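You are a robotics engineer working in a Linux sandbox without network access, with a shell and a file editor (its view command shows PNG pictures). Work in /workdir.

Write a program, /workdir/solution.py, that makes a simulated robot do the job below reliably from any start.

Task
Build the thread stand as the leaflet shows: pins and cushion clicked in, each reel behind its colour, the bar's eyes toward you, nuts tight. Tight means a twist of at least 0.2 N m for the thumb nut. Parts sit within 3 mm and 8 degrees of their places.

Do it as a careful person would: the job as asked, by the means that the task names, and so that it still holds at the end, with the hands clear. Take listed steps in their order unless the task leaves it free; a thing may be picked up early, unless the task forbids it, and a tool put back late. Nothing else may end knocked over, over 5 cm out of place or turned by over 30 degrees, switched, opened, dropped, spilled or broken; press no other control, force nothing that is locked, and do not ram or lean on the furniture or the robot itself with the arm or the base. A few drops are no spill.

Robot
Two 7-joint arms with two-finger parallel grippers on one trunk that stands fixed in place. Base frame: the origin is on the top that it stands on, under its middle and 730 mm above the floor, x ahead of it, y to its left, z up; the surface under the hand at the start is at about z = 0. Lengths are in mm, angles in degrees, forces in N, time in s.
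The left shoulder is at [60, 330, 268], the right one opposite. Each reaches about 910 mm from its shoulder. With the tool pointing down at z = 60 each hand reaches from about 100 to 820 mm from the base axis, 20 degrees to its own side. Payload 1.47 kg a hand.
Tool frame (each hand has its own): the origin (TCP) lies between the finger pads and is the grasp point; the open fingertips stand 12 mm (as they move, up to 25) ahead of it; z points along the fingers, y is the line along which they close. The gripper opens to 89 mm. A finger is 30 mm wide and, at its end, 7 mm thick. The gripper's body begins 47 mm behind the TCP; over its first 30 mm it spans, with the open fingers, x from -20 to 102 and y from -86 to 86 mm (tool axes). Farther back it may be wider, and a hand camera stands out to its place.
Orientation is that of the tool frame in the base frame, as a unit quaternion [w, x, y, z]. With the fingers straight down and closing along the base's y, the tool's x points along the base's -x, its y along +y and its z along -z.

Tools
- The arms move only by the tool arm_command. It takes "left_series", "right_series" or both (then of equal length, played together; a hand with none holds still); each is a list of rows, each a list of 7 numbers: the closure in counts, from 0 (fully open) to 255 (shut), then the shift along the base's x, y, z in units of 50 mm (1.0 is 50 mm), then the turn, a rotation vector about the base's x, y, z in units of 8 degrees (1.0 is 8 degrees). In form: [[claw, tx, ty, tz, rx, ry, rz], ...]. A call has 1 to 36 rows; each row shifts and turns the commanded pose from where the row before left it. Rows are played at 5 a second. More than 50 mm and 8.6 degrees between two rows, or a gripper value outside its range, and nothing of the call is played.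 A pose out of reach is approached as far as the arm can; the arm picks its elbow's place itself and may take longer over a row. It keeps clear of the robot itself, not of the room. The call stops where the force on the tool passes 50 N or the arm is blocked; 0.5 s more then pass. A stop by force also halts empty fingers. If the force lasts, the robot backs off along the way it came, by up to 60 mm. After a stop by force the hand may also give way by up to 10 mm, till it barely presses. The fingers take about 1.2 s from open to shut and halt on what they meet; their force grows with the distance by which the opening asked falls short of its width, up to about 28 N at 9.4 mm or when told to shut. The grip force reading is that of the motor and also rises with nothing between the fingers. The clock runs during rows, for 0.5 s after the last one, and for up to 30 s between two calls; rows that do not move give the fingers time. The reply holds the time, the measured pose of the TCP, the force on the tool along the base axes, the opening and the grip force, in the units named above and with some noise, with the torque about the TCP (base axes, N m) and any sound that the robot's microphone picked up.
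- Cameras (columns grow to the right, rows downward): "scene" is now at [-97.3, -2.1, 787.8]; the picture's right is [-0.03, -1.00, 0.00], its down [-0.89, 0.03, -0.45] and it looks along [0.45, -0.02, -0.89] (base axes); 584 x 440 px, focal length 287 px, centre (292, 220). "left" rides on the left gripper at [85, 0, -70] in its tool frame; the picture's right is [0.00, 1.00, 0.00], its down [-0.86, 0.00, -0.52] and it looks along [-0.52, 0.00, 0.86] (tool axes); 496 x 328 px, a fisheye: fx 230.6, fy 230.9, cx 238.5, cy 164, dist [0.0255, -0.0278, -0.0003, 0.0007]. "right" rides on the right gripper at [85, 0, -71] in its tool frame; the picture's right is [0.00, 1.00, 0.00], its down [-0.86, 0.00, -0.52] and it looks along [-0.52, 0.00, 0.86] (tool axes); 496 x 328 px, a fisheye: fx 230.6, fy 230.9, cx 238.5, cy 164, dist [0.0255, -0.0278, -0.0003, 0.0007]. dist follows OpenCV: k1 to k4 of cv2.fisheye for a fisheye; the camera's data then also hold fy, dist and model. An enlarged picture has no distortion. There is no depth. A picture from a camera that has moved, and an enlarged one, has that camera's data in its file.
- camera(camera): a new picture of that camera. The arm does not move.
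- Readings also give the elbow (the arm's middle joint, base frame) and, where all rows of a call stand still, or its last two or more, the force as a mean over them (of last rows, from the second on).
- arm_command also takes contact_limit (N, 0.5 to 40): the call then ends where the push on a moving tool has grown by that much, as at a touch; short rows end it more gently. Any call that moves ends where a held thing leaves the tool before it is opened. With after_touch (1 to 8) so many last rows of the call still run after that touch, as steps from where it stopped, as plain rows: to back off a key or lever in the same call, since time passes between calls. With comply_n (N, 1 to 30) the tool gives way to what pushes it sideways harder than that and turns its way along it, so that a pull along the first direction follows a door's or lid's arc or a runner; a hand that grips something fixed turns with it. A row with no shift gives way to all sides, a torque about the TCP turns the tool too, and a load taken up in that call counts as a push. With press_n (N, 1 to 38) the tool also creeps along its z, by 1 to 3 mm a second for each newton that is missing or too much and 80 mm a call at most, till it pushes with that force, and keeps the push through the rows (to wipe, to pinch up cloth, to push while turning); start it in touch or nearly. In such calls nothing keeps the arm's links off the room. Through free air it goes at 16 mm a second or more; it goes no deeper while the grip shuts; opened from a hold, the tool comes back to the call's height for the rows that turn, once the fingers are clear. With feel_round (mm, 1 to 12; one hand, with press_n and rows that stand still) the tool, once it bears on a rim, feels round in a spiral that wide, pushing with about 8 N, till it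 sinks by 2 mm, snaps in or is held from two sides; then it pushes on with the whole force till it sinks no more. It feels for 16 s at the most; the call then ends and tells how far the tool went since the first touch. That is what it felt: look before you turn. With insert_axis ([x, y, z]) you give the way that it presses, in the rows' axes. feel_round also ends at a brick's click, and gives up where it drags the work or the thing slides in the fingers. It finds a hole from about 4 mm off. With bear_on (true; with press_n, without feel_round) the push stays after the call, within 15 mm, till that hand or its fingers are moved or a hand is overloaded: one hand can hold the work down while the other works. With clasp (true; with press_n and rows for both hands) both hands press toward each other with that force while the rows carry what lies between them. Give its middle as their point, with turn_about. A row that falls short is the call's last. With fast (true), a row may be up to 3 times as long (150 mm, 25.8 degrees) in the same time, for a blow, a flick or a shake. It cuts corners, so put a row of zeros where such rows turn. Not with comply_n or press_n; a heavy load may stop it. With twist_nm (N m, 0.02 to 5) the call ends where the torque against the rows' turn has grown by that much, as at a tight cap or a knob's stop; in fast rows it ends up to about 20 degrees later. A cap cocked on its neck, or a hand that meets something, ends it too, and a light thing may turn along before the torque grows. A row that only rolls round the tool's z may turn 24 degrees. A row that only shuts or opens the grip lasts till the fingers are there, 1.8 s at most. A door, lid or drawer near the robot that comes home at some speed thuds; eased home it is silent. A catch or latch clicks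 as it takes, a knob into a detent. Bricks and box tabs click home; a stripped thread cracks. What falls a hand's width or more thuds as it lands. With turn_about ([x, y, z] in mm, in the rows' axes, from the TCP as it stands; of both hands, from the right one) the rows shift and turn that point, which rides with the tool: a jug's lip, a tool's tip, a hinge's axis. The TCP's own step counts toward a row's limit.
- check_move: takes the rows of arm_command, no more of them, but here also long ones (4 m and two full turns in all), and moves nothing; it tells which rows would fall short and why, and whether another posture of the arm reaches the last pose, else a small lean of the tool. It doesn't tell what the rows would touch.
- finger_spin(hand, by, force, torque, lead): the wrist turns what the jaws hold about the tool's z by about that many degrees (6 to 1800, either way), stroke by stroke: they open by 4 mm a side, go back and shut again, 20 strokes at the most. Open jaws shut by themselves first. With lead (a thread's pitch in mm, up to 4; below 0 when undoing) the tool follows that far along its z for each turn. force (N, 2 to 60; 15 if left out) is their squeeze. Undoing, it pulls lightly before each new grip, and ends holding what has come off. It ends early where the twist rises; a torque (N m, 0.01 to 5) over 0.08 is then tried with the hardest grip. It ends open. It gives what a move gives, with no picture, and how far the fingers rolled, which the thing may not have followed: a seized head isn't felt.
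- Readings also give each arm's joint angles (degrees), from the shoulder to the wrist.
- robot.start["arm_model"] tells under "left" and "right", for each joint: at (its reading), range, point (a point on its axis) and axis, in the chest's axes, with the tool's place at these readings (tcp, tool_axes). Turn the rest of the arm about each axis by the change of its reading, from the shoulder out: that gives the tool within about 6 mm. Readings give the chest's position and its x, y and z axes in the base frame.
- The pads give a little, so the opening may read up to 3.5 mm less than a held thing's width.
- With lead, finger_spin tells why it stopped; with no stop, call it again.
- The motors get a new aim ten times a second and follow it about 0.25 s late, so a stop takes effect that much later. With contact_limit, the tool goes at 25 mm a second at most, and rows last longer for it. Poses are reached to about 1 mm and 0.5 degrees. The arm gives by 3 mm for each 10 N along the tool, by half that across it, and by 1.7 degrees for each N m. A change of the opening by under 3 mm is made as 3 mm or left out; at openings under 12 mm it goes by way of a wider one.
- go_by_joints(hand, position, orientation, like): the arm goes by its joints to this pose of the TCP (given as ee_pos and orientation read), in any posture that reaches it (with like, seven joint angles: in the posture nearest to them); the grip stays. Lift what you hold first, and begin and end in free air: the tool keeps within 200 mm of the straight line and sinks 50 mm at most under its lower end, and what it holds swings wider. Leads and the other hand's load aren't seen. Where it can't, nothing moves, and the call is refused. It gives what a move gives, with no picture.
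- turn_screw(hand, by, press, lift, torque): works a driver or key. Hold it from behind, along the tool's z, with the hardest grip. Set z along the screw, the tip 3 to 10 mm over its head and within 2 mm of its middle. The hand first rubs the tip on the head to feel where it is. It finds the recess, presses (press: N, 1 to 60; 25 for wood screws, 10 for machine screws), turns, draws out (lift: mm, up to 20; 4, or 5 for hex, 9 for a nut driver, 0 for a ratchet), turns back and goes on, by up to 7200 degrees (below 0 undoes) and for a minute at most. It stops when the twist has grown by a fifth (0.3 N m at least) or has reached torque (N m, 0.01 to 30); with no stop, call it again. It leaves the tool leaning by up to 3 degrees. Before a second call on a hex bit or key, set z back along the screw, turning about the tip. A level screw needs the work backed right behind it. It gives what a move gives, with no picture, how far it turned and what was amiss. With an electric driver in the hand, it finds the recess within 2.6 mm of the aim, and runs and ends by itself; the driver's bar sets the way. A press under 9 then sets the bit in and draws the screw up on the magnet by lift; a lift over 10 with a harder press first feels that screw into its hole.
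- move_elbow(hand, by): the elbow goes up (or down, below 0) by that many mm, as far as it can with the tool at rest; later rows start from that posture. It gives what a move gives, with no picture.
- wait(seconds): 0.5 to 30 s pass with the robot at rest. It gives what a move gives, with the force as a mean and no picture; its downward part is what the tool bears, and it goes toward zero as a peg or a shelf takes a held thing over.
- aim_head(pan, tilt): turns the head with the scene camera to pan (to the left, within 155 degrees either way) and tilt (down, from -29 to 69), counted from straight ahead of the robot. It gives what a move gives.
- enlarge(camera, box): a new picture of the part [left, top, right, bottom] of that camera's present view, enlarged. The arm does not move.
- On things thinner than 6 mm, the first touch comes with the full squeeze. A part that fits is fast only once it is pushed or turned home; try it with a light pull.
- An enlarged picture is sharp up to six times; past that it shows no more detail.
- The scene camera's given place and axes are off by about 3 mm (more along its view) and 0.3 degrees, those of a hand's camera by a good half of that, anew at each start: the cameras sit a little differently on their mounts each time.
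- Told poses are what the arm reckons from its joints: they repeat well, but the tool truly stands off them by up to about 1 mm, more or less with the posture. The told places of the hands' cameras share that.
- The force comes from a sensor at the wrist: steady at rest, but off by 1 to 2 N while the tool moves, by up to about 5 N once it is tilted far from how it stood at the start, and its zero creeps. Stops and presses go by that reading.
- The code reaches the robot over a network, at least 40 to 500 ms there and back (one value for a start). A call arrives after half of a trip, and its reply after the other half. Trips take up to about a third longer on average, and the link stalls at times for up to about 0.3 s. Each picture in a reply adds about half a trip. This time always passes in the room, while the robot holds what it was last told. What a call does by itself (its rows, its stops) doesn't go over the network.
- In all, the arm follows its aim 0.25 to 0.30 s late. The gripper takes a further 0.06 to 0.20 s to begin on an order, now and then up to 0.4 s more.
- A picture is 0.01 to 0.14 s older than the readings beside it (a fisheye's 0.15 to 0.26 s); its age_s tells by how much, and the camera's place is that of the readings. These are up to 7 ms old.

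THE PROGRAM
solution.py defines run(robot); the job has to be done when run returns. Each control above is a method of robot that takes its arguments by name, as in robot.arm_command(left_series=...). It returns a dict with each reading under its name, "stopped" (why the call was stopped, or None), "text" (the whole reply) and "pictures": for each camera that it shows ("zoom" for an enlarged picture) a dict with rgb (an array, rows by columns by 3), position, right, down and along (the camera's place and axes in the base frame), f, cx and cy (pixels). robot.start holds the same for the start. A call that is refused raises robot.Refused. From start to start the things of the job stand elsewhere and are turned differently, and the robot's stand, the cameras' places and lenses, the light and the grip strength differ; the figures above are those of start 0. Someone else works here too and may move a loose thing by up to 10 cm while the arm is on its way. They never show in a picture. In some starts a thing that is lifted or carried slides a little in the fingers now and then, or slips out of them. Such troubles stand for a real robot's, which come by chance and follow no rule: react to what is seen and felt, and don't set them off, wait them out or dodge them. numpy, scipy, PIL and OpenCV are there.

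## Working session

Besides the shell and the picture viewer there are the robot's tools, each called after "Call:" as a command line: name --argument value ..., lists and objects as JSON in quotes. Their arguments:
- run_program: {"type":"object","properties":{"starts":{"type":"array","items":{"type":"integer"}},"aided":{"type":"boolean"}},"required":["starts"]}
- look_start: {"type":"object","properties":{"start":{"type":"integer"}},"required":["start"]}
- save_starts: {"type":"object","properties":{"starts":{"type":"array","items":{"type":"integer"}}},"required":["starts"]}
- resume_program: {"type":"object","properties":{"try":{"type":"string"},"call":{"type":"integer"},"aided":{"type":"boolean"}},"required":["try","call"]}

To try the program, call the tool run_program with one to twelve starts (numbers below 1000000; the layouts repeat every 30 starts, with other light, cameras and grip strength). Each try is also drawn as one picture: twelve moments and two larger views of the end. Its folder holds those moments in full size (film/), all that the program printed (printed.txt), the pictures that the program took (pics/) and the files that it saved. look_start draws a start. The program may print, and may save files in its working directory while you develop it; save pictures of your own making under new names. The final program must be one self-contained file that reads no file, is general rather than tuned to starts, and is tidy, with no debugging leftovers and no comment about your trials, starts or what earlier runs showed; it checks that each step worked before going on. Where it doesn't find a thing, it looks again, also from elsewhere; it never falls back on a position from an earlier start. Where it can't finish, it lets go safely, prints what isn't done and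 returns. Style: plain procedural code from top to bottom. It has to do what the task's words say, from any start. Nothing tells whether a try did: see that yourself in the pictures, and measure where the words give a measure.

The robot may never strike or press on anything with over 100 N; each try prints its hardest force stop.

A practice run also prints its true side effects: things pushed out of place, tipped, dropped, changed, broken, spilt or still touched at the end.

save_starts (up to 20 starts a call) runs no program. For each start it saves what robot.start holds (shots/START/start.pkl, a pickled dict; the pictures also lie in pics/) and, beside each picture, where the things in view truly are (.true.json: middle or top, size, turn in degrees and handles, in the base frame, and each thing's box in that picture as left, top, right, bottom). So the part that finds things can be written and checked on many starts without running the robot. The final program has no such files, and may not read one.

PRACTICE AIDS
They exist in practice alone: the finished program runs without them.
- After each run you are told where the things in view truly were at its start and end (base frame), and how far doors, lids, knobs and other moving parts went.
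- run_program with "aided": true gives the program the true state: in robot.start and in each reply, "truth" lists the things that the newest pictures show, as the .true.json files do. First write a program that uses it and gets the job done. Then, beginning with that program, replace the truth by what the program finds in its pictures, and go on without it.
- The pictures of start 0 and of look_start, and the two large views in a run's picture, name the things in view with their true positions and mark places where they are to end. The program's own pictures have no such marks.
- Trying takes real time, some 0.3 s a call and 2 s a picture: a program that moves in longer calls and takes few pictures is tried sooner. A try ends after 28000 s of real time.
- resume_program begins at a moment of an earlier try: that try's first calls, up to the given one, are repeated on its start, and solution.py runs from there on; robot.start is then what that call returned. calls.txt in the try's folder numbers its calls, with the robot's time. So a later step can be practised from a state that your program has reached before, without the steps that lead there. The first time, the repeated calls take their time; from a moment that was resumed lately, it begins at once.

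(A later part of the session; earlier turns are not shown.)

```bash
cd /workdir; ls; ls runs | tail -20; dev/s.sh '026*'; cp -r src src_026; wc -l src/*
```

```text
dev
pics
runs
shots
solution.py
src
src_019
src_020
src_023
start0
022_start54
022_start7
023_start12
023_start14
023_start16
023_start17
023_start19
023_start24
023_start28
023_start7
024_start12
024_start19
024_start24
025_start24
026_start1
026_start13
026_start2
026_start3
026_start5
026_start9
026_start1 pi@110 pi@164[TD] pi@186 pi@209 pi@231 pi!FAIL@346[ppppp] re@419[TDp] re!FAIL@525[Dpppp] th@577[TD] cu@643[TDH] ba!FAIL@760[TDpppp] nu@815[TD] 
026_start2 pi@95 pi@146[D] pi@168 pi@188 pi@207 pi@229 re@282[TD] re@335[TD] th@389[D] cu@440[D] ba@490[TD] nu@547[TD] 
026_start3 pi@92 pi@146[TD] pi@168 pi@190 pi@210 pi!FAIL@333[ppppp] re@386[TD] re!FAIL@505[TDNpNpNpNp] th!FAIL@667[TDXRVuXRVuRRVuXXVu] cu@749[DT] ba@803[TD] nu@881[pTD] 
026_start5 pi@94 pi@145[TD] pi@167 pi@189 pi@208 pi@227 re!FAIL@343[TDpppp] re@397[TD] th!FAIL@503[TDpppp] cu!FAIL@597[TDpp] ba@652[TD] nu@717[TDs] 
026_start9 pi@92 pi@144[TD] pi@166 pi@188 pi@209 pi!FAIL@319[pppp] re@371[TD] re@448[pTD] th@528[TDU] cu!FAIL@616[TDp] ba@669[TD] nu@726[TD] 
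026_start13 pi@92 pi@144[D] pi@165 pi@184 pi@205 pi@224 re@362[TDppU] re@416[TD] th@469[D] cu!FAIL@549[TD] ba!FAIL@680[TDpppp] nu!FAIL@800[Dpppp] 
  111 src/a_head.py
   80 src/b_shapes.py
  157 src/c_move.py
  220 src/d_see.py
  150 src/e_base.py
  135 src/f_find.py
  383 src/g_hand.py
   47 src/h_run.py
 1283 total
```

```bash
cd /workdir; cat src/a_head.py src/b_shapes.py src/c_move.py
```

```text
"""Build the thread stand: base facing the robot, pins, reels, thimble, cushion, bar, nuts.

Lengths are in mm and angles in degrees. Things are found by laying the outline of their known
shape over the edges in a picture: roughly in the scene camera, then closely in a hand camera.
"""
import cv2
import numpy as np
from scipy.optimize import least_squares, linear_sum_assignment
from scipy.spatial.transform import Rotation

UP = np.array([0.0, 0.0, 1.0])
LEVEL = np.eye(3)
SIDE = {'left': 1, 'right': -1}
OTHER = {'left': 'right', 'right': 'left'}
TIP = 24.7           # from the TCP to the fingertips
WRIST = 240.0        # from the TCP back to the wrist
FOLDED = 232.0       # how near to its shoulder the wrist of a low hand can come
TRAVEL = 205.0       # TCP height that clears the posts and keeps the wrist under the wall cabinet
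COLUMNS = [(0, 0, 40), (60, 330, 70), (60, -330, 70)]    # the robot's mast and shoulders: x, y, radius
TABLE = (70, -520), (590, 520)    # the part of the table where things are looked for
MEETING = np.array([330.0, 0.0, 235.0])    # where one hand passes a part to the other

# The base in its own frame: x along it, y from the colour dots toward the posts, z from the table.
DECK = 16.0
ROW = [-107.5 + 43 * k for k in range(6)]
DOTS = np.array([(x, -57, DECK) for x in ROW])
HOLES = np.array([(x, -30, DECK) for x in ROW])
CUSHION_HOLE = np.array([-40, 42, DECK])
PEG_FOOT = np.array([45, 42, DECK])
POST_FEET = np.array([(-115, 42, DECK), (115, 42, DECK)])
LAY_BY = np.array([0, -120, 0])    # clear table before the base
BAR_HOLES = np.array([(-115, 0, 6), (115, 0, 6)])    # in the bar's own frame
CORNERS = np.array([(-135, -68, DECK), (135, -68, DECK), (135, 68, DECK), (-135, 68, DECK)])

# For each kind of part, in the leaflet's order: its width in the grip, how far the fingers open for it, how far over
# its middle the TCP takes it, half its height, how far over its seat it begins to enter, and its seats on the base.
PARTS = {
    'pin': {'width': 6, 'opening': 17, 'grip': 4, 'half': 37, 'entry': 11, 'seats': HOLES + 26 * UP},
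    'reel': {'width': 28.5, 'opening': 43, 'grip': 20, 'half': 24, 'entry': 61, 'seats': HOLES + 26 * UP},
    'thimble': {'width': 17.5, 'opening': 28, 'grip': 23, 'half': 11, 'entry': 14, 'seats': [PEG_FOOT + 11 * UP]},
    'cushion': {'width': 40, 'opening': 55, 'grip': 18, 'half': 22, 'entry': 11, 'seats': [CUSHION_HOLE + 11 * UP]},
    'bar': {'width': 18, 'opening': 40, 'grip': 20, 'half': 6, 'entry': 22, 'seats': [POST_FEET.mean(0) + 95 * UP]},
    'nut': {'width': 26, 'opening': 39, 'grip': 19.5, 'half': 8, 'entry': 10, 'seats': POST_FEET + 109 * UP},
}

# For each turned part: the height of its middle as it stands ready, the tilts at which it can rest after a fall,
# and, for a grip that leaves its top free, how far along it from its middle the fingers reach and its width there.
FALLS = {
    'pin': {'standing': 44, 'tilts': [93], 'foot': 9, 'width': 6},
    'reel': {'standing': 29, 'tilts': [90], 'foot': -6, 'width': 28.5},
    'thimble': {'standing': 13, 'tilts': [91, 180], 'foot': -4, 'width': 18.5},
    'cushion': {'standing': 29, 'tilts': [33, 95, 180], 'foot': -13, 'width': 6},
    'nut': {'standing': 14, 'tilts': [90, 180], 'foot': -4, 'width': 12},
}

state = {}           # the robot, its latest reading, the cameras' corrections, the base's pose
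aims = {}            # for each hand, the pose and the closure that it was last told
things = []          # the loose parts as last seen
seats = []           # the parts' places on the base, in the leaflet's order


# ---------------------------------------------------------------- geometry

def spin(vector):
    """The rotation matrix of a rotation vector."""
    return Rotation.from_rotvec(vector, degrees=True).as_matrix()


def turn_between(rot, other):
    """The rotation vector that takes one rotation matrix to the other."""
    return Rotation.from_matrix(other @ rot.T).as_rotvec(degrees=True)


def heading(way):
    return float(np.degrees(np.arctan2(way[1], way[0])))


def wrap(angle):
    return (angle + 180) % 360 - 180


def tool_rot(yaw, lean=0.0):
    """The tool pointing down, then yawed (0: camera toward the robot) and leant (above 0: camera up)."""
    return spin(yaw * UP) @ np.diag([-1.0, 1.0, -1.0]) @ spin([0, lean, 0])


def on_base(points):
    """Points of the base's own frame in the robot's frame."""
    place, rot = state['base']
    return place + np.asarray(points, float) @ rot.T


def ring(radius, centre, spacing=1.5):
    """Points and tangents of a level circle."""
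    angle = np.linspace(0, 2 * np.pi, max(10, int(2 * np.pi * radius / spacing)), endpoint=False)
    c, s = np.cos(angle), np.sin(angle)
    return np.stack([centre[0] + radius * c, centre[1] + radius * s, centre[2] + 0 * c, -s, c, 0 * c], 1)


def line(start, end, spacing=1.5):
    """Points and tangents of a straight edge."""
    way = np.subtract(end, start)
    count = max(1, round(np.linalg.norm(way) / spacing))
    points = start + (np.arange(count)[:, None] + 0.5) / count * way
    return np.hstack([points, np.tile(way / np.linalg.norm(way), (count, 1))])


def polygon(corners, spacing):
    return np.vstack([line(a, b, spacing) for a, b in zip(corners, np.roll(corners, -1, 0))])


# ---------------------------------------------------------------- shapes
# A turned part has a profile of (radius, height) about its middle and the rims that show as edges;
# any other has a wire of edge points. 'skin' is a ring on which its colour is read.

SHAPES = {
    'pin': {'profile': [(2, -37), (2.9, -36), (2.9, -26), (6.05, -26), (6.05, -23.15), (3, -23.15), (3, 33.7), (1.5, 37)],
            'rims': [(6.05, -23.15), (1.5, 37)], 'skin': (5, -23.15)},
    'reel': {'profile': [(13.65, -24), (14.55, -22.85), (14.55, -19.95), (13.65, -18.8), (13, -18.8),
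                         (13, 18.8), (13.65, 18.8), (14.55, 19.95), (14.55, 22.85), (13.65, 24)],
             'rims': [(13, -18.8), (3.75, 24)], 'skin': (13, -6)},
    'cushion': {'profile': [(2.9, -22), (2.9, -11), (20, -11), (20, 1.15), (19, 1.15), (19.2, 7.4), (16.25, 13.8),
                            (10, 19.5), (3, 22)], 'rims': [(19, 1.15)], 'skin': (17.7, 10.6)},
    'thimble': {'profile': [(9.5, -11), (9.5, -8.9), (8.95, -7.9), (8.2, 7), (5.55, 11)],
                'rims': [(5.55, 11), (9.5, -11), (7.1, -11)], 'skin': (8.55, 0)},
    'nut': {'profile': [(6, -8), (6, -3), (13.25, -3), (13.25, 7)], 'skin': (8, 7),
            'rims': [(13.25, 7), (3.25, 7), (6, -8), (3.25, -8)]},
    'bar': {'wire': np.vstack([polygon([(-130, -9, 6), (130, -9, 6), (130, 9, 6), (-130, 9, 6)], 4)]
                              + [ring(3.6, hole, 1) for hole in BAR_HOLES]
                              + [ring(r, (x, -12.3, 1)) for x in ROW for r in (3.1, 4.7)]), 'skin': (5, 6)},
    'base': {'wire': np.vstack([polygon(CORNERS, 8)] + [ring(6.2, dot) for dot in DOTS]
                               + [ring(3.1, hole) for hole in (*HOLES, CUSHION_HOLE)]),
             'fixtures': [('post', POST_FEET[0]), ('post', POST_FEET[1]), ('peg', PEG_FOOT)]},
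    'fingers': {'wire': np.vstack([line((15, side * y, low), (15, side * y, high), 1) for side in (-1, 1)
                                   for y, low, high in ((6.5, 7, 23), (11.8, -14, 5))])},
    'dot': {'wire': ring(6.2, (0, 0, 0))},
    'hole': {'wire': ring(3.6, (0, 0, 0))},
    'peg': {'profile': [(6, 0), (6, 9.55), (4.05, 13.9)], 'rims': [(4.05, 13.9)]},
    'post': {'profile': [(6.5, 0), (6.5, 88.9), (3, 88.9), (3, 109.2), (2.1, 111)], 'rims': [(6.5, 88.9), (2.1, 111)]},
}


def unhidden(shape, points, eye):
    """Which of these points on a turned part the eye sees; all in the part's own frame."""
    radii, heights = np.array(shape['profile'], float).T
    way = (eye - points) / np.linalg.norm(eye - points, axis=1, keepdims=True)
    path = points[:, None] + way[:, None] * np.geomspace(0.7, 100, 26)[:, None]
    return ~(np.hypot(path[..., 0], path[..., 1]) < np.interp(path[..., 2], heights, radii, 0, 0) - 0.1).any(1)


def turned_edges(shape, eye):
    """The rims and the silhouette of a turned part, in its own frame."""
    profile = np.array([(0, shape['profile'][0][1])] + shape['profile'] + [(0, shape['profile'][-1][1])], float)
    slopes = np.diff(profile, axis=0)
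    reach, bearing = max(np.hypot(*eye[:2]), 1e-6), np.arctan2(eye[1], eye[0])
    edges = [ring(r, (0, 0, z)) for r, z in shape['rims']]
    for k, ((r, z), (dr, dz)) in enumerate(zip(profile[1:-1], slopes[1:])):
        cosine = (r + dr / max(dz, 1e-6) * (eye[2] - z)) / reach
        if dz > 0.3 and abs(cosine) < 1:
            for angle in (bearing - np.arccos(cosine), bearing + np.arccos(cosine)):
                out = np.array([np.cos(angle), np.sin(angle), 0])
                edges.append(line(r * out + z * UP, (r + dr) * out + (z + dz) * UP))
        if r > 0 and (r, z) not in shape['rims'] and slopes[k, 0] * dz > slopes[k, 1] * dr:
            corner = ring(r, (0, 0, z))
            outward = corner[:, :2] @ eye[:2] / r - r
            facing = [rise * outward - run * (eye[2] - z) > 0 for run, rise in slopes[k:k + 2]]
            edges.append(corner[facing[0] != facing[1]])
    edges = np.vstack(edges)
    return edges[unhidden(shape, edges[:, :3], eye)]


def outline(kind, place, rot, eye):
    """Points and tangents of the edges that a thing shows to the eye; on the base, seated parts hide some."""
    shape, eye = SHAPES[kind], (eye - place) @ rot
    edges = shape['wire'] if 'wire' in shape else turned_edges(shape, eye)
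    for fixture, foot in shape.get('fixtures', []):
        edges = np.vstack([edges, turned_edges(SHAPES[fixture], eye - foot)[::2] + [*foot, 0, 0, 0]])
    for seat in seats if kind == 'base' else []:
        if seat['done'] and seat['kind'] != 'bar':
            edges = edges[unhidden(SHAPES[seat['kind']], edges[:, :3] - seat['at'], eye - seat['at'])]
    return place + edges[:, :3] @ rot.T, edges[:, 3:] @ rot.T


def surface(kind, place, rot):
    """Points on a thing that a hand must keep clear of."""
    shape = SHAPES[kind]
    edges = shape['wire'] if 'wire' in shape else np.vstack([ring(r, (0, 0, z), 3) for r, z in shape['profile']])
    return np.vstack([place + edges[:, :3] @ rot.T]
                     + [surface(fixture, place + rot @ foot, rot) for fixture, foot in shape.get('fixtures', [])])


# ---------------------------------------------------------------- moving

def call(control, **arguments):
    reply = getattr(state['robot'], control)(**arguments)
    if 'left_ee_pos' in reply:
        state['reading'] = reply
        state['clicked'] |= any(sound in str(reply.get('heard')) for sound in ('snap', 'click'))
    return reply


def tool_pose(hand):
    w, x, y, z = state['reading'][hand + '_orientation']
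    return np.array(state['reading'][hand + '_ee_pos'], float), Rotation.from_quat([x, y, z, w]).as_matrix()


def finger_gap(hand):
    return state['reading'][hand + '_finger_gap']


def closure(gap):
    return float(np.interp(gap, [0, 6, 12, 22.4, 36.7, 54, 72, 88.7], [255, 235, 220, 190, 150, 100, 50, 0]))


def from_shoulder(hand, place):
    return np.subtract(place[:2], [60, 330 * SIDE[hand]])


def wrist_roll(hand, place, yaw):
    """About where the last joint stands at this pose when the elbow is up."""
    return wrap(SIDE[hand] * (yaw - heading(from_shoulder(hand, place))) - 180)


def wrist_strain(hand, place, yaw):
    """How far the last joint stands from the middle of its range, which moves a little as the hand goes down."""
    return abs(wrap(wrist_roll(hand, place, yaw) - 8))


def take_aim(hand):
    """Go on from where the tool is, after it was stopped or has moved by itself."""
    place, rot = tool_pose(hand)
    yaw = heading(rot[:, 1]) - 90
    aims[hand].update(place=place, rot=rot, yaw=yaw, lean=float(np.degrees(np.arctan2(rot[2, 0], -rot[2, 2]))))


def rows_to(hand, place, yaw=None, lean=None, step=40.0, count=None):
    """The rows of a straight move from the hand's aim; the aim moves on to its end."""
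    aim = aims[hand]
    start = np.array([*aim['place'], aim['yaw'], aim['lean']])
    way = np.array([*place, aim['yaw'] if yaw is None else yaw, aim['lean'] if lean is None else lean]) - start
    way[3] = wrap(way[3])
    askew = turn_between(tool_rot(*start[3:]), aim['rot'])
    count = count or int(max(np.linalg.norm(way[:3]) / step, (np.hypot(*way[3:]) + np.linalg.norm(askew)) / 7)) + 1
    rows = []
    for k in range(1, count + 1):
        pose = start + way * k / count
        rot = spin(askew * (1 - k / count)) @ tool_rot(*pose[3:])
        rows.append([aim['claw']] + (way[:3] / count / 50).tolist() + (turn_between(aim['rot'], rot) / 8).tolist())
        aim.update(place=pose[:3], rot=rot, yaw=pose[3], lean=pose[4])
    return rows


def still(hand, count):
    return [[aims[hand]['claw'], 0, 0, 0, 0, 0, 0]] * count


def play(series, **options):
    """Play rows on one hand or both, and let the tools come to rest. True if they got to their aims."""
    length = max(len(rows) for rows in series.values()) + 2
    series = {hand: rows + still(hand, length - len(rows)) for hand, rows in series.items()}
    for first in range(0, length, 36):
        stopped = call('arm_command', **{hand + '_series': rows[first:first + 36] for hand, rows in series.items()},
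                       **options)['stopped']
        if stopped:
            break
    arrived = not stopped
    for hand in series:
        place, rot = tool_pose(hand)
        astray = np.linalg.norm(place - aims[hand]['place']) > 10 or np.linalg.norm(turn_between(rot, aims[hand]['rot'])) > 5
        if stopped or astray:
            take_aim(hand)
            arrived = False
    return arrived


def move(hand, place, yaw=None, lean=None, step=40.0, **options):
    return play({hand: rows_to(hand, place, yaw, lean, step)}, **options)


def swing(hand, place, yaw, lean=0.0):
    """Go through free air by the joints, which keeps the elbow up and off the side wall."""
    rot = tool_rot(yaw, lean)
    way = from_shoulder(hand, place - WRIST * rot[:, 2])
    reach = np.linalg.norm(way)
    like = [-SIDE[hand] * heading(way), 0.19 * reach - 89, 0, 184 - 0.17 * reach, 0, 75, wrist_roll(hand, place, yaw)]
    try:
        call('go_by_joints', hand=hand, position=[float(v) for v in place], like=[float(v) for v in like],
             orientation=np.roll(Rotation.from_matrix(rot).as_quat(), 1).tolist())
    except state['robot'].Refused:
        return False
    take_aim(hand)
    return np.linalg.norm(aims[hand]['place'] - place) < 5 and abs(wrap(aims[hand]['yaw'] - yaw)) < 3


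def rise(hand, height):
    place = aims[hand]['place']
    return place[2] > height - 5 or move(hand, [*place[:2], height])


def travel(hand, place, yaw, lean=0.0, height=TRAVEL):
    """Up, across (if need be by way of the resting place) and down till a touch; a short way is gone at the height of its end."""
    if np.linalg.norm((place - aims[hand]['place'])[:2]) < 20 and abs(wrap(yaw - aims[hand]['yaw'])) < 15:
        return rise(hand, place[2]) and move(hand, place, yaw, lean, contact_limit=8)
    above = np.array([*place[:2], max(height, place[2])])
    return (rise(hand, height)
            and (swing(hand, above, yaw, lean) or swing(hand, rest_place(hand), 90 * SIDE[hand]) and swing(hand, above, yaw, lean))
            and (place[2] >= height or move(hand, place, yaw, lean, contact_limit=8)))


def settle(hand):
    """Take out what the tool stands off its aim."""
    for _ in range(2):
        place, rot = tool_pose(hand)
        miss = aims[hand]['place'] - place
        turn = turn_between(rot, aims[hand]['rot'])
        if np.linalg.norm(miss[:2]) < 0.7 and np.abs(turn).max() < 0.3:
            return
        row = [aims[hand]['claw']] + (0.8 * miss / 50).tolist() + (0.8 * turn / 8).tolist()
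        call('arm_command', **{hand + '_series': [row] + still(hand, 2)})


def set_gap(gap, *hands):
    for hand in hands:
        aims[hand]['claw'] = closure(gap)
    call('arm_command', **{hand + '_series': still(hand, 3) for hand in hands})


def rest_place(hand, out=0):
    return np.array([330, (365 + out) * SIDE[hand], 230.0])


def park(*hands, out=0):
    """Take the hands aside, out of the scene camera's view of the work; farther out, they leave all room to the other."""
    return all([travel(hand, rest_place(hand, out), 90 * SIDE[hand]) for hand in hands
                if np.linalg.norm(aims[hand]['place'] - rest_place(hand, out)) > 5])


def unfold_arms():
    """Bring both arms aside: the left elbow passes low under the wall cabinet, the right keeps off the side wall."""
    elbow = state['reading']['left_elbow']
    if elbow[0] > 130 and elbow[2] > 450:
        call('move_elbow', hand='left', by=440 - elbow[2])
        take_aim('left')
    move('left', [*aims['left']['place'][:2], min(aims['left']['place'][2], 240)], step=25)
    move('left', rest_place('left'), step=25)
    return all(swing(hand, rest_place(hand), 90 * SIDE[hand]) for hand in SIDE)
```

```bash
cd /workdir; cat src/d_see.py src/f_find.py
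```

```text
# ---------------------------------------------------------------- seeing

def note_cameras():
    """Keep each camera's lens and where it sits: the scene camera in the room, the others on their tools."""
    state['cameras'] = {}
    for name, raw in state['reading']['pictures'].items():
        place, rot = tool_pose(name) if name in SIDE else (np.zeros(3), LEVEL)
        state['cameras'][name] = {
            'eye': (raw['position'] - place) @ rot, 'axes': rot.T @ np.array([raw['right'], raw['down'], raw['along']]).T,
            'f': raw['f'], 'centre': np.array([raw['cx'], raw['cy']]), 'size': np.array(raw['rgb'].shape[1::-1]),
            'error': np.zeros(6)}


def corrected(pic, error):
    """The picture with its camera shifted and turned in its own axes."""
    return dict(pic, eye=pic['eye'] + pic['axes'] @ error[:3], axes=pic['axes'] @ spin(error[3:]))


def look(name, points, margin):
    """An enlarged picture that holds these points and the margin round them, as far as the camera sees them."""
    camera = state['cameras'][name]
    place, rot = tool_pose(name) if name in SIDE else (np.zeros(3), LEVEL)
    seen = ((np.atleast_2d(points) - place) @ rot - camera['eye']) @ camera['axes']
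    seen = (seen[:, None] + margin * np.array([[1, 0, 0], [-1, 0, 0], [0, 1, 0], [0, -1, 0]])).reshape(-1, 3)
    off = np.hypot(seen[:, 0], seen[:, 1]) + 1e-9
    scale = np.arctan2(off, seen[:, 2]) / off if name in SIDE else 1 / seen[:, 2]
    pixels = camera['centre'] + camera['f'] * seen[:, :2] * scale[:, None]
    low, high = np.clip(pixels.min(0), 0, camera['size'] - 30), np.clip(pixels.max(0), 30, camera['size'])
    raw = call('enlarge', camera=name, box=[int(v) for v in (*low, *high)])['pictures']['zoom']
    return corrected({'rgb': raw['rgb'].astype(np.float32), 'eye': place + rot @ camera['eye'], 'axes': rot @ camera['axes'],
                      'f': raw['f'], 'centre': np.array([raw['cx'], raw['cy']], float), 'fields': {},
                      'fingers': (place, rot, finger_gap(name)) if name in SIDE else None}, camera['error'])


def project(pic, points):
    seen = (points - pic['eye']) @ pic['axes']
    return pic['centre'] + pic['f'] * seen[..., :2] / np.maximum(seen[..., 2:], 1.0)


def in_view(pic, pixels):
    return ((pixels > 3) & (pixels < np.array(pic['rgb'].shape[1::-1]) - 3)).all(-1)


def open_outline(pic, kind, place, rot):
    """A thing's outline without what the fingers of the camera's own hand hide or touch."""
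    points, tangents = outline(kind, place, rot, pic['eye'])
    seen = np.ones(len(points), bool)
    if pic['fingers']:
        tcp, axes, gap = pic['fingers']
        eye, ends = (pic['eye'] - tcp) @ axes, (points - tcp) @ axes
        for x in (15, 5, -5, -15):
            share = np.minimum((eye[0] - x) / np.maximum(eye[0] - ends[:, 0], 1e-3), 1)
            across, y, z = (eye + share[:, None] * (ends - eye)).T
            out = np.abs(y) - gap / 2
            seen &= ((across > 15.5) | (z > TIP) | (out < np.interp(z, [-30, -19, -18], [10, 3, -0.5]))
                     | (out > np.interp(z, [-40, -16, 6, 7], [45, 13, 13, 7])))
    return (points[seen], tangents[seen]) if seen.sum() > 5 else (points, tangents)


def sample(image, pixels):
    """The image's values at these pixels, zero outside it."""
    grid = (pixels.astype(np.float32) - 0.5).reshape(-1, pixels.shape[-2], 2)
    return cv2.remap(image, grid, None, cv2.INTER_LINEAR).reshape(pixels.shape[:-1] + image.shape[2:])


def gradients(pic, blur):
    """The colour structure tensor: xx, yy and xy."""
    smooth = cv2.GaussianBlur(np.log(pic['rgb'] + 15), (0, 0), blur)
    gx, gy = cv2.Sobel(smooth, -1, 1, 0), cv2.Sobel(smooth, -1, 0, 1)
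    return (gx * gx).sum(2), (gy * gy).sum(2), (gx * gy).sum(2)


def edge_response(pic, blur, pixels, normals):
    """How clearly the picture shows edges with these normals at these pixels: 1 at best, below 0 across them."""
    if blur not in pic['fields']:
        xx, yy, xy = gradients(pic, blur)
        noise = 3 * np.percentile(xx + yy, 35) + (0.06 / blur) ** 2
        around = 0.35 * (xx + yy) + 0.65 * cv2.GaussianBlur(xx + yy, (0, 0), 2.0 * blur) + noise
        pic['fields'][blur] = (np.dstack([xx - yy, 2 * xy]) / (1.6 * around[..., None])).astype(np.float32)
    field, (nx, ny) = sample(pic['fields'][blur], pixels), normals.T
    return field[..., 0] * (nx * nx - ny * ny) + field[..., 1] * 2 * nx * ny


def edge_pixels(pic, points, tangents):
    """The pixels of edge points, and the normals of the edges there."""
    pixels = project(pic, points)
    along = project(pic, points + 0.1 * tangents) - pixels
    return pixels, along[:, ::-1] * [1, -1] / (np.linalg.norm(along, axis=1, keepdims=True) + 1e-9)


def edge_matches(pic, kind, place, rot, reach):
    """The thing's edge points in its own frame; for each, the best edge within reach, its normal and a weight."""
    points, tangents = open_outline(pic, kind, place, rot)
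    pixels, normals = edge_pixels(pic, points, tangents)
    steps = np.arange(-reach, reach + 0.1, 0.25)[:, None]
    response = np.maximum(edge_response(pic, 1.0, pixels + steps[..., None] * normals, normals), 1e-3)
    best = (response * (1 - 0.5 * (steps / reach) ** 2)).argmax(0)
    mass = (np.abs(steps - steps[best, 0]) <= 1.25) * response ** 2
    weight = 2 * np.clip(response[best, np.arange(len(best))] - 0.15, 0, 0.5) * in_view(pic, pixels)
    return (points - place) @ rot, pixels + ((mass * steps).sum(0) / mass.sum(0))[:, None] * normals, normals, weight


def edge_misfit(pic, place, rot, matches):
    points, pixels, normals, weight = matches
    return weight * ((project(pic, place + points @ rot.T) - pixels) * normals).sum(1)


def all_round(found, normals):
    """The mean of the responses along an outline, lowered where its edges of one direction show less than the rest."""
    weights = (normals @ np.array([[1, 0.707, 0, -0.707], [0, 0.707, 1, 0.707]])) ** 6 + 0.02
    return 0.4 * found.mean(-1) + 0.6 * (found @ weights / weights.sum(0)).min(-1)


def likeness(pic, kind, place, rot):
    """The share of a thing's outline that the picture shows; much of it may be hidden only if it is large or held."""
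    pixels, normals = edge_pixels(pic, *open_outline(pic, kind, place, rot))
    shown = in_view(pic, pixels)
    if not shown.any():
        return 0.0
    found = np.clip(edge_response(pic, 1.0, pixels, normals) / 0.8, -0.3, 1)[shown]
    partly = pic.get('holding') or 'wire' in SHAPES[kind]
    needed = min(150, (0.33 if partly else 0.8) * len(outline(kind, place, rot, pic['eye'])[0]))
    return float((found.mean() if partly else all_round(found, normals[shown])) * min(1, len(found) / needed))


def fit(pic, kind, place, rot, slack, frame=LEVEL, reaches=(4, 3, 2, 2)):
    """Pull a thing's pose onto the edges; slack is how far it may be off along and about the axes of frame."""
    def moved(change):
        return place + frame @ (change * slack)[:3], spin(frame @ (change * slack)[3:]) @ rot

    def misfit(change):
        off = edge_misfit(pic, *moved(change), matches)
        return np.concatenate([off / (1 + (off / (0.15 * reach)) ** 2) ** 0.25, change])

    change = np.zeros(6)
    for reach in reaches:
        matches = edge_matches(pic, kind, *moved(change), reach)
        change = least_squares(misfit, change, max_nfev=10).x
    place, rot = moved(change)
    return {'kind': kind, 'place': place, 'rot': rot, 'score': likeness(pic, kind, place, rot)}


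def best_of(fits):
    return max(fits, key=lambda thing: thing['score'], default={'score': 0})


def scan(pic, kind, rot, places, step):
    """The rough likeness of a thing at each of some places that lie close together, a step apart."""
    middle = places.mean(0)
    points, tangents = open_outline(pic, kind, middle, rot)
    thinned = slice(None, None, max(1, len(points) // (200 if 'wire' in SHAPES[kind] else 70)))
    points, tangents = points[thinned], tangents[thinned]
    blur = max(1.0, round(0.5 * step * pic['f'] / np.linalg.norm(middle - pic['eye'])))
    normals = edge_pixels(pic, points, tangents)[1]
    found = np.clip(edge_response(pic, blur, project(pic, places[:, None] + (points - middle)), normals), -0.3, 0.8)
    return found.mean(1) if pic.get('holding') or 'wire' in SHAPES[kind] else all_round(found, normals)


def search(pic, kind, poses, low, high, step, count):
    """The likeliest poses of a thing, one for each spot, in a patch of the table; poses are (height, rotation)."""
    grid = np.stack(np.meshgrid(np.arange(low[0], high[0], step), np.arange(low[1], high[1], step), [0.0]), -1)[:, :, 0]
    busy = (notable(pic, grid + poses[0][0] * UP) > 0.1) | (kind == 'base')
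    scores, which = np.zeros(busy.shape, np.float32), np.zeros(busy.shape, int)
    tiles = np.where(busy, ((grid - [*low, 0]) // 90) @ [1, 100, 0], -1)
    for tile in np.unique(tiles[busy]):
        cells = tiles == tile
        found = np.array([scan(pic, kind, rot, grid[cells] + height * UP, step) for height, rot in poses])
        scores[cells], which[cells] = found.max(0), found.argmax(0)
    peaks = np.argwhere((scores >= cv2.dilate(scores, np.ones((7, 7)))) & (scores > 0.1))
    peaks = sorted(map(tuple, peaks), key=lambda cell: -scores[cell])[:count]
    return [(grid[cell] + poses[which[cell]][0] * UP, poses[which[cell]][1]) for cell in peaks]


def search_by_marks(pic, kind, height, mark, row, apart):
    """The likeliest level poses of a thing that has a row of round marks, from pairs of them so many apart."""
    spots = [place for place, _ in search(pic, mark, [(height + row[0][2], LEVEL)], *TABLE, 1.5, 30)]
    poses = []
    for a in spots:
        for b in spots:
            if abs(np.linalg.norm(b - a) - (row[apart][0] - row[0][0])) < 6:
                rot = spin(heading(b - a) * UP)
                poses += [((a + b - rot @ pair) / 2, rot) for pair in row[:-apart] + row[apart:]]
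    return sorted(poses, key=lambda pose: -scan(pic, kind, pose[1], pose[0][None], 3)[0])[:6]


def notable(pic, points):
    """Near 1 within 12 mm of an edge or, if the picture comes with an earlier one, of a change; else near 0."""
    if 'earlier' in pic:
        now, earlier = (cv2.GaussianBlur(np.log(view['rgb'] + 15), (0, 0), 2) for view in (pic, pic['earlier']))
        marked = np.abs(now - earlier - np.median(now - earlier, axis=(0, 1))).max(2) > 0.12
    else:
        xx, yy, _ = gradients(pic, 1.0)
        marked = xx + yy > 12 * np.percentile(xx + yy, 35)
    width = int(24 * pic['f'] / np.linalg.norm(points.reshape(-1, 3).mean(0) - pic['eye'])) | 1
    return sample(cv2.dilate(marked.astype(np.float32), np.ones((width, width))), project(pic, points))


def tint(pic, points):
    """The colour at these points whatever the brightness: red against green, and yellow against blue."""
    red, green, blue = np.log(np.median(sample(pic['rgb'], project(pic, points)), axis=0) + 15)
    return np.array([red - green, (red + green) / 2 - blue])


def bareness(pic, place):
    """Near 1 where a small thing is ringed by one even colour, and lower amid clutter."""
    circle = ring(21 * pic['f'] / np.linalg.norm(place - pic['eye']), (*project(pic, place), 0), 3)[:, :2]
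    colours = np.log(sample(cv2.GaussianBlur(pic['rgb'], (0, 0), 1.5), circle) + 15)
    change = colours - np.median(colours, axis=0)
    return float(np.mean(np.exp(-(change.mean(1) / 0.25) ** 2 - (change.std(1) / 0.046) ** 2)))


def skin_tint(pic, thing):
    shape = SHAPES[thing['kind']]
    points = ring(shape['skin'][0], (0, 0, shape['skin'][1]))[:, :3]
    if 'profile' in shape:
        seen = unhidden(shape, points, (pic['eye'] - thing['place']) @ thing['rot'])
        points = points[seen] if seen.any() else points
    return tint(pic, thing['place'] + points @ thing['rot'].T)


# ---------------------------------------------------------------- finding the parts

def upright(thing):
    return thing['rot'][2, 2] > 0.97


def fallen_poses(kind, floors):
    """The heights and rotations in which a part may come to rest on floors of these heights, also standing."""
    poses = []
    for tilt in [0] + FALLS[kind]['tilts']:
        depth = -surface(kind, np.zeros(3), spin([0, tilt, 0]))[:, 2].min()
        yaws = np.arange(0, 360, 170 / PARTS[kind]['half']) if tilt % 180 else [0]
        poses += [(floor + depth, spin(yaw * UP) @ spin([0, tilt, 0])) for floor in floors for yaw in yaws]
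    return poses


def fit_resting(pic, kind, place, rot, doubt, reaches=(8, 5, 3, 2)):
    """Fit a part that rests on something; doubt is how much its height and, unless it stands, its tilt may be off."""
    free = kind == 'bar' or abs(rot[2, 2]) < 0.999
    thing = fit(pic, kind, place, rot, [3, 3, doubt, doubt * free, doubt * free, 5 * free], reaches=reaches)
    sight = pic['eye'] - thing['place']
    return dict(thing, tint=skin_tint(pic, thing), sight=sight / np.linalg.norm(sight))


def fit_near(pic, thing):
    """The best fit of a part in a close picture, about as it was last seen; the bar and a fallen part also end for end."""
    kind, place = thing['kind'], thing['place']
    turns = (-2, 0, 2) if kind == 'bar' else (0,) if upright(thing) else (-14, -7, 0, 7, 14)
    poses = [(place[2], spin(turn * UP) @ thing['rot']) for turn in turns]
    guesses = search(pic, kind, poses, place[:2] - 20, place[:2] + 20, 1, 3) + [(place, thing['rot'])]
    if len(turns) > 1:
        guesses += [(place, spin(180 * UP) @ rot) for place, rot in guesses]
    return best_of(fit_resting(pic, kind, *guess, 3) for guess in guesses)


def fit_any_way(pic, thing):
    """The best fit of a part in a close picture; unless it plainly stands as it seemed to, it may rest in any way."""
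    kind, place = thing['kind'], thing['place']
    found = fit_near(pic, thing)
    if found['score'] > (0.6 if upright(thing) else 0.75) or kind == 'bar':
        return found
    others = [fit_resting(pic, kind, *guess, 3) for floor in (0, 6, 13, 19)
              for guess in search(pic, kind, fallen_poses(kind, [floor]), place[:2] - 22, place[:2] + 22, 1.5, 3)]
    return best_of([found] + [other for other in others if other['score'] > 0.5])


def plausible(thing):
    """Whether a find has its kind's colour, and is neither a fixture of the base nor in a seat."""
    red, yellow = thing['tint']
    steel = -0.25 < red < 0.45 and yellow < 0.55
    coloured = {'pin': steel, 'thimble': steel, 'cushion': red > 0.45 > yellow - 0.2 or thing['rot'][2, 2] < 0, 'nut': yellow > 0.65,
                'reel': abs(thing['sight'] @ thing['rot'][:, 2]) < 0.965, 'bar': True}[thing['kind']]
    taken = [(PEG_FOOT + 7 * UP, 11)] + [(foot + height * UP, 11) for foot in POST_FEET for height in range(5, 111, 15)]
    taken += [(seat['at'], 11 + 8 * (seat['kind'] in ('reel', 'cushion'))) for seat in seats if seat['done'] or seat is state['seat']]
    return coloured and all(np.linalg.norm(np.cross(on_base(at) - thing['place'], thing['sight'])) > room for at, room in taken)


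def merit_of(pic, find):
    """A find's likeness, less something where a close look found nothing, and where it showed before it can have fallen.

    The thimble mirrors the table and shows only faintly, so it also counts if it lies by itself near the other parts.
    """
    missed = sum(np.linalg.norm((find['place'] - spot)[:2]) < 20 for spot in state['missed'])
    merit = find['score'] - 0.2 * missed - 0.04 * (not upright(find))
    if 'earlier' in pic:
        return merit - max(0, likeness(pic['earlier'], find['kind'], find['place'], find['rot']) - 0.1)
    if find['kind'] == 'thimble' or not upright(find):
        astray = min((np.linalg.norm((find['place'] - spot)[:2]) for spot in state['spots']), default=0)
        merit += 0.35 * (bareness(pic, find['place']) - 0.6) - min(0.002 * max(astray - 115, 0), 0.25)
    return merit


def find_parts(pics, kind, pose_sets, least):
    """Add the likeliest parts of a kind to the loose things, as many as are missing."""
    wanted = sum(seat['kind'] == kind and not seat['done'] for seat in seats) - sum(thing['kind'] == kind for thing in things)
    finds = []
    for pic in pics if wanted else []:
        if kind == 'bar':
            guesses = [guess for height in (20, 7) for guess in search_by_marks(pic, 'bar', height, 'hole', BAR_HOLES, 1)]
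        else:
            guesses = [guess for poses in pose_sets for guess in search(pic, kind, poses, *TABLE, 2, wanted + 4)]
        fits = [fit_resting(pic, kind, *guess, 0, (4, 3, 2)) for guess in guesses]
        finds += [dict(find, merit=merit_of(pic, find)) for find in fits if plausible(find)]
    for find in sorted(finds, key=lambda find: -find['merit']):
        if wanted and find['merit'] > least and all(np.linalg.norm((find['place'] - thing['place'])[:2]) > 18 for thing in things):
            things.append(find)
            wanted -= 1
            if find['score'] > 0.6 and kind != 'thimble':
                state['spots'].append(find['place'])


def survey(seat):
    """Look over the table from the head and both hands for the loose parts; for this seat's, also fallen or half hidden."""
    wide = table_pictures()
    if not find_base(wide):
        return False
    sides = [look(hand, [(x, SIDE[hand] * y, 20) for x in (170, 490) for y in (200, 440)], 0) for hand in SIDE]
    pics = sides + [look('scene', [(x + dx, y + dy, 20) for dx in (-135, 135) for dy in (-130, 130)], 0)
                    for x in (220, 445) for y in (390, 195, 0, -195, -390)]
    first = state.setdefault('first pictures', pics)
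    things.clear()
    find_parts(wide + sides, 'bar', [], 0.4)
    standing = {kind: [(FALLS[kind]['standing'], LEVEL)] for kind in ('reel', 'cushion', 'nut', 'pin', 'thimble')}
    for kind, poses in standing.items():
        find_parts(pics, kind, [poses], 0.6 if kind == 'thimble' else 0.5)
    kind = seat['kind']
    if part_for(seat) is None and kind in FALLS and kind in state['touched']:
        find_parts([dict(pic, earlier=earlier) for pic, earlier in zip(pics, first)], kind, [fallen_poses(kind, [4])], 0.3)
    if part_for(seat) is None and kind in FALLS:
        find_parts(pics, kind, [standing[kind], fallen_poses(kind, [2])], 0.36)
    return True


def part_in(seat, camera):
    """The part as a camera shows it in its seat, home or not yet, or None."""
    kind, place = seat['kind'], on_base(seat['at'])
    half = PARTS[kind]['half']
    ends = on_base(POST_FEET + 95 * UP) if kind == 'bar' else [place - half * UP, place + half * UP]
    pic = look(camera, ends, 30)
    found = best_of(fit(pic, kind, place + height * UP, state['base'][1], [1, 1, 2, 0, 0, 0.5 * (kind == 'bar')], reaches=(8, 5, 3, 2))
                    for height in (0, 4, 8))
    return found if found['score'] > 0.4 and np.linalg.norm((found['place'] - place)[:2]) < 3 else None


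def part_for(seat):
    """The loose part that belongs in a seat: a reel by its colour, else the nearest that stands and was seen clearly."""
    loose = [thing for thing in things if thing['kind'] == seat['kind']]
    if seat['kind'] != 'reel':
        return max(loose, key=lambda thing: (upright(thing), thing['merit'] > 0.56, -thing['place'][0]), default=None)
    free = [other for other in seats if other['kind'] == 'reel' and not other['done']]
    unlike = np.array([[np.linalg.norm(other['tint'] - thing['tint']) for other in free] for thing in loose])
    pairs = zip(*linear_sum_assignment(unlike.reshape(len(loose), len(free)) ** 2))
    return next((loose[k] for k, n in pairs if free[n] is seat), None)
```

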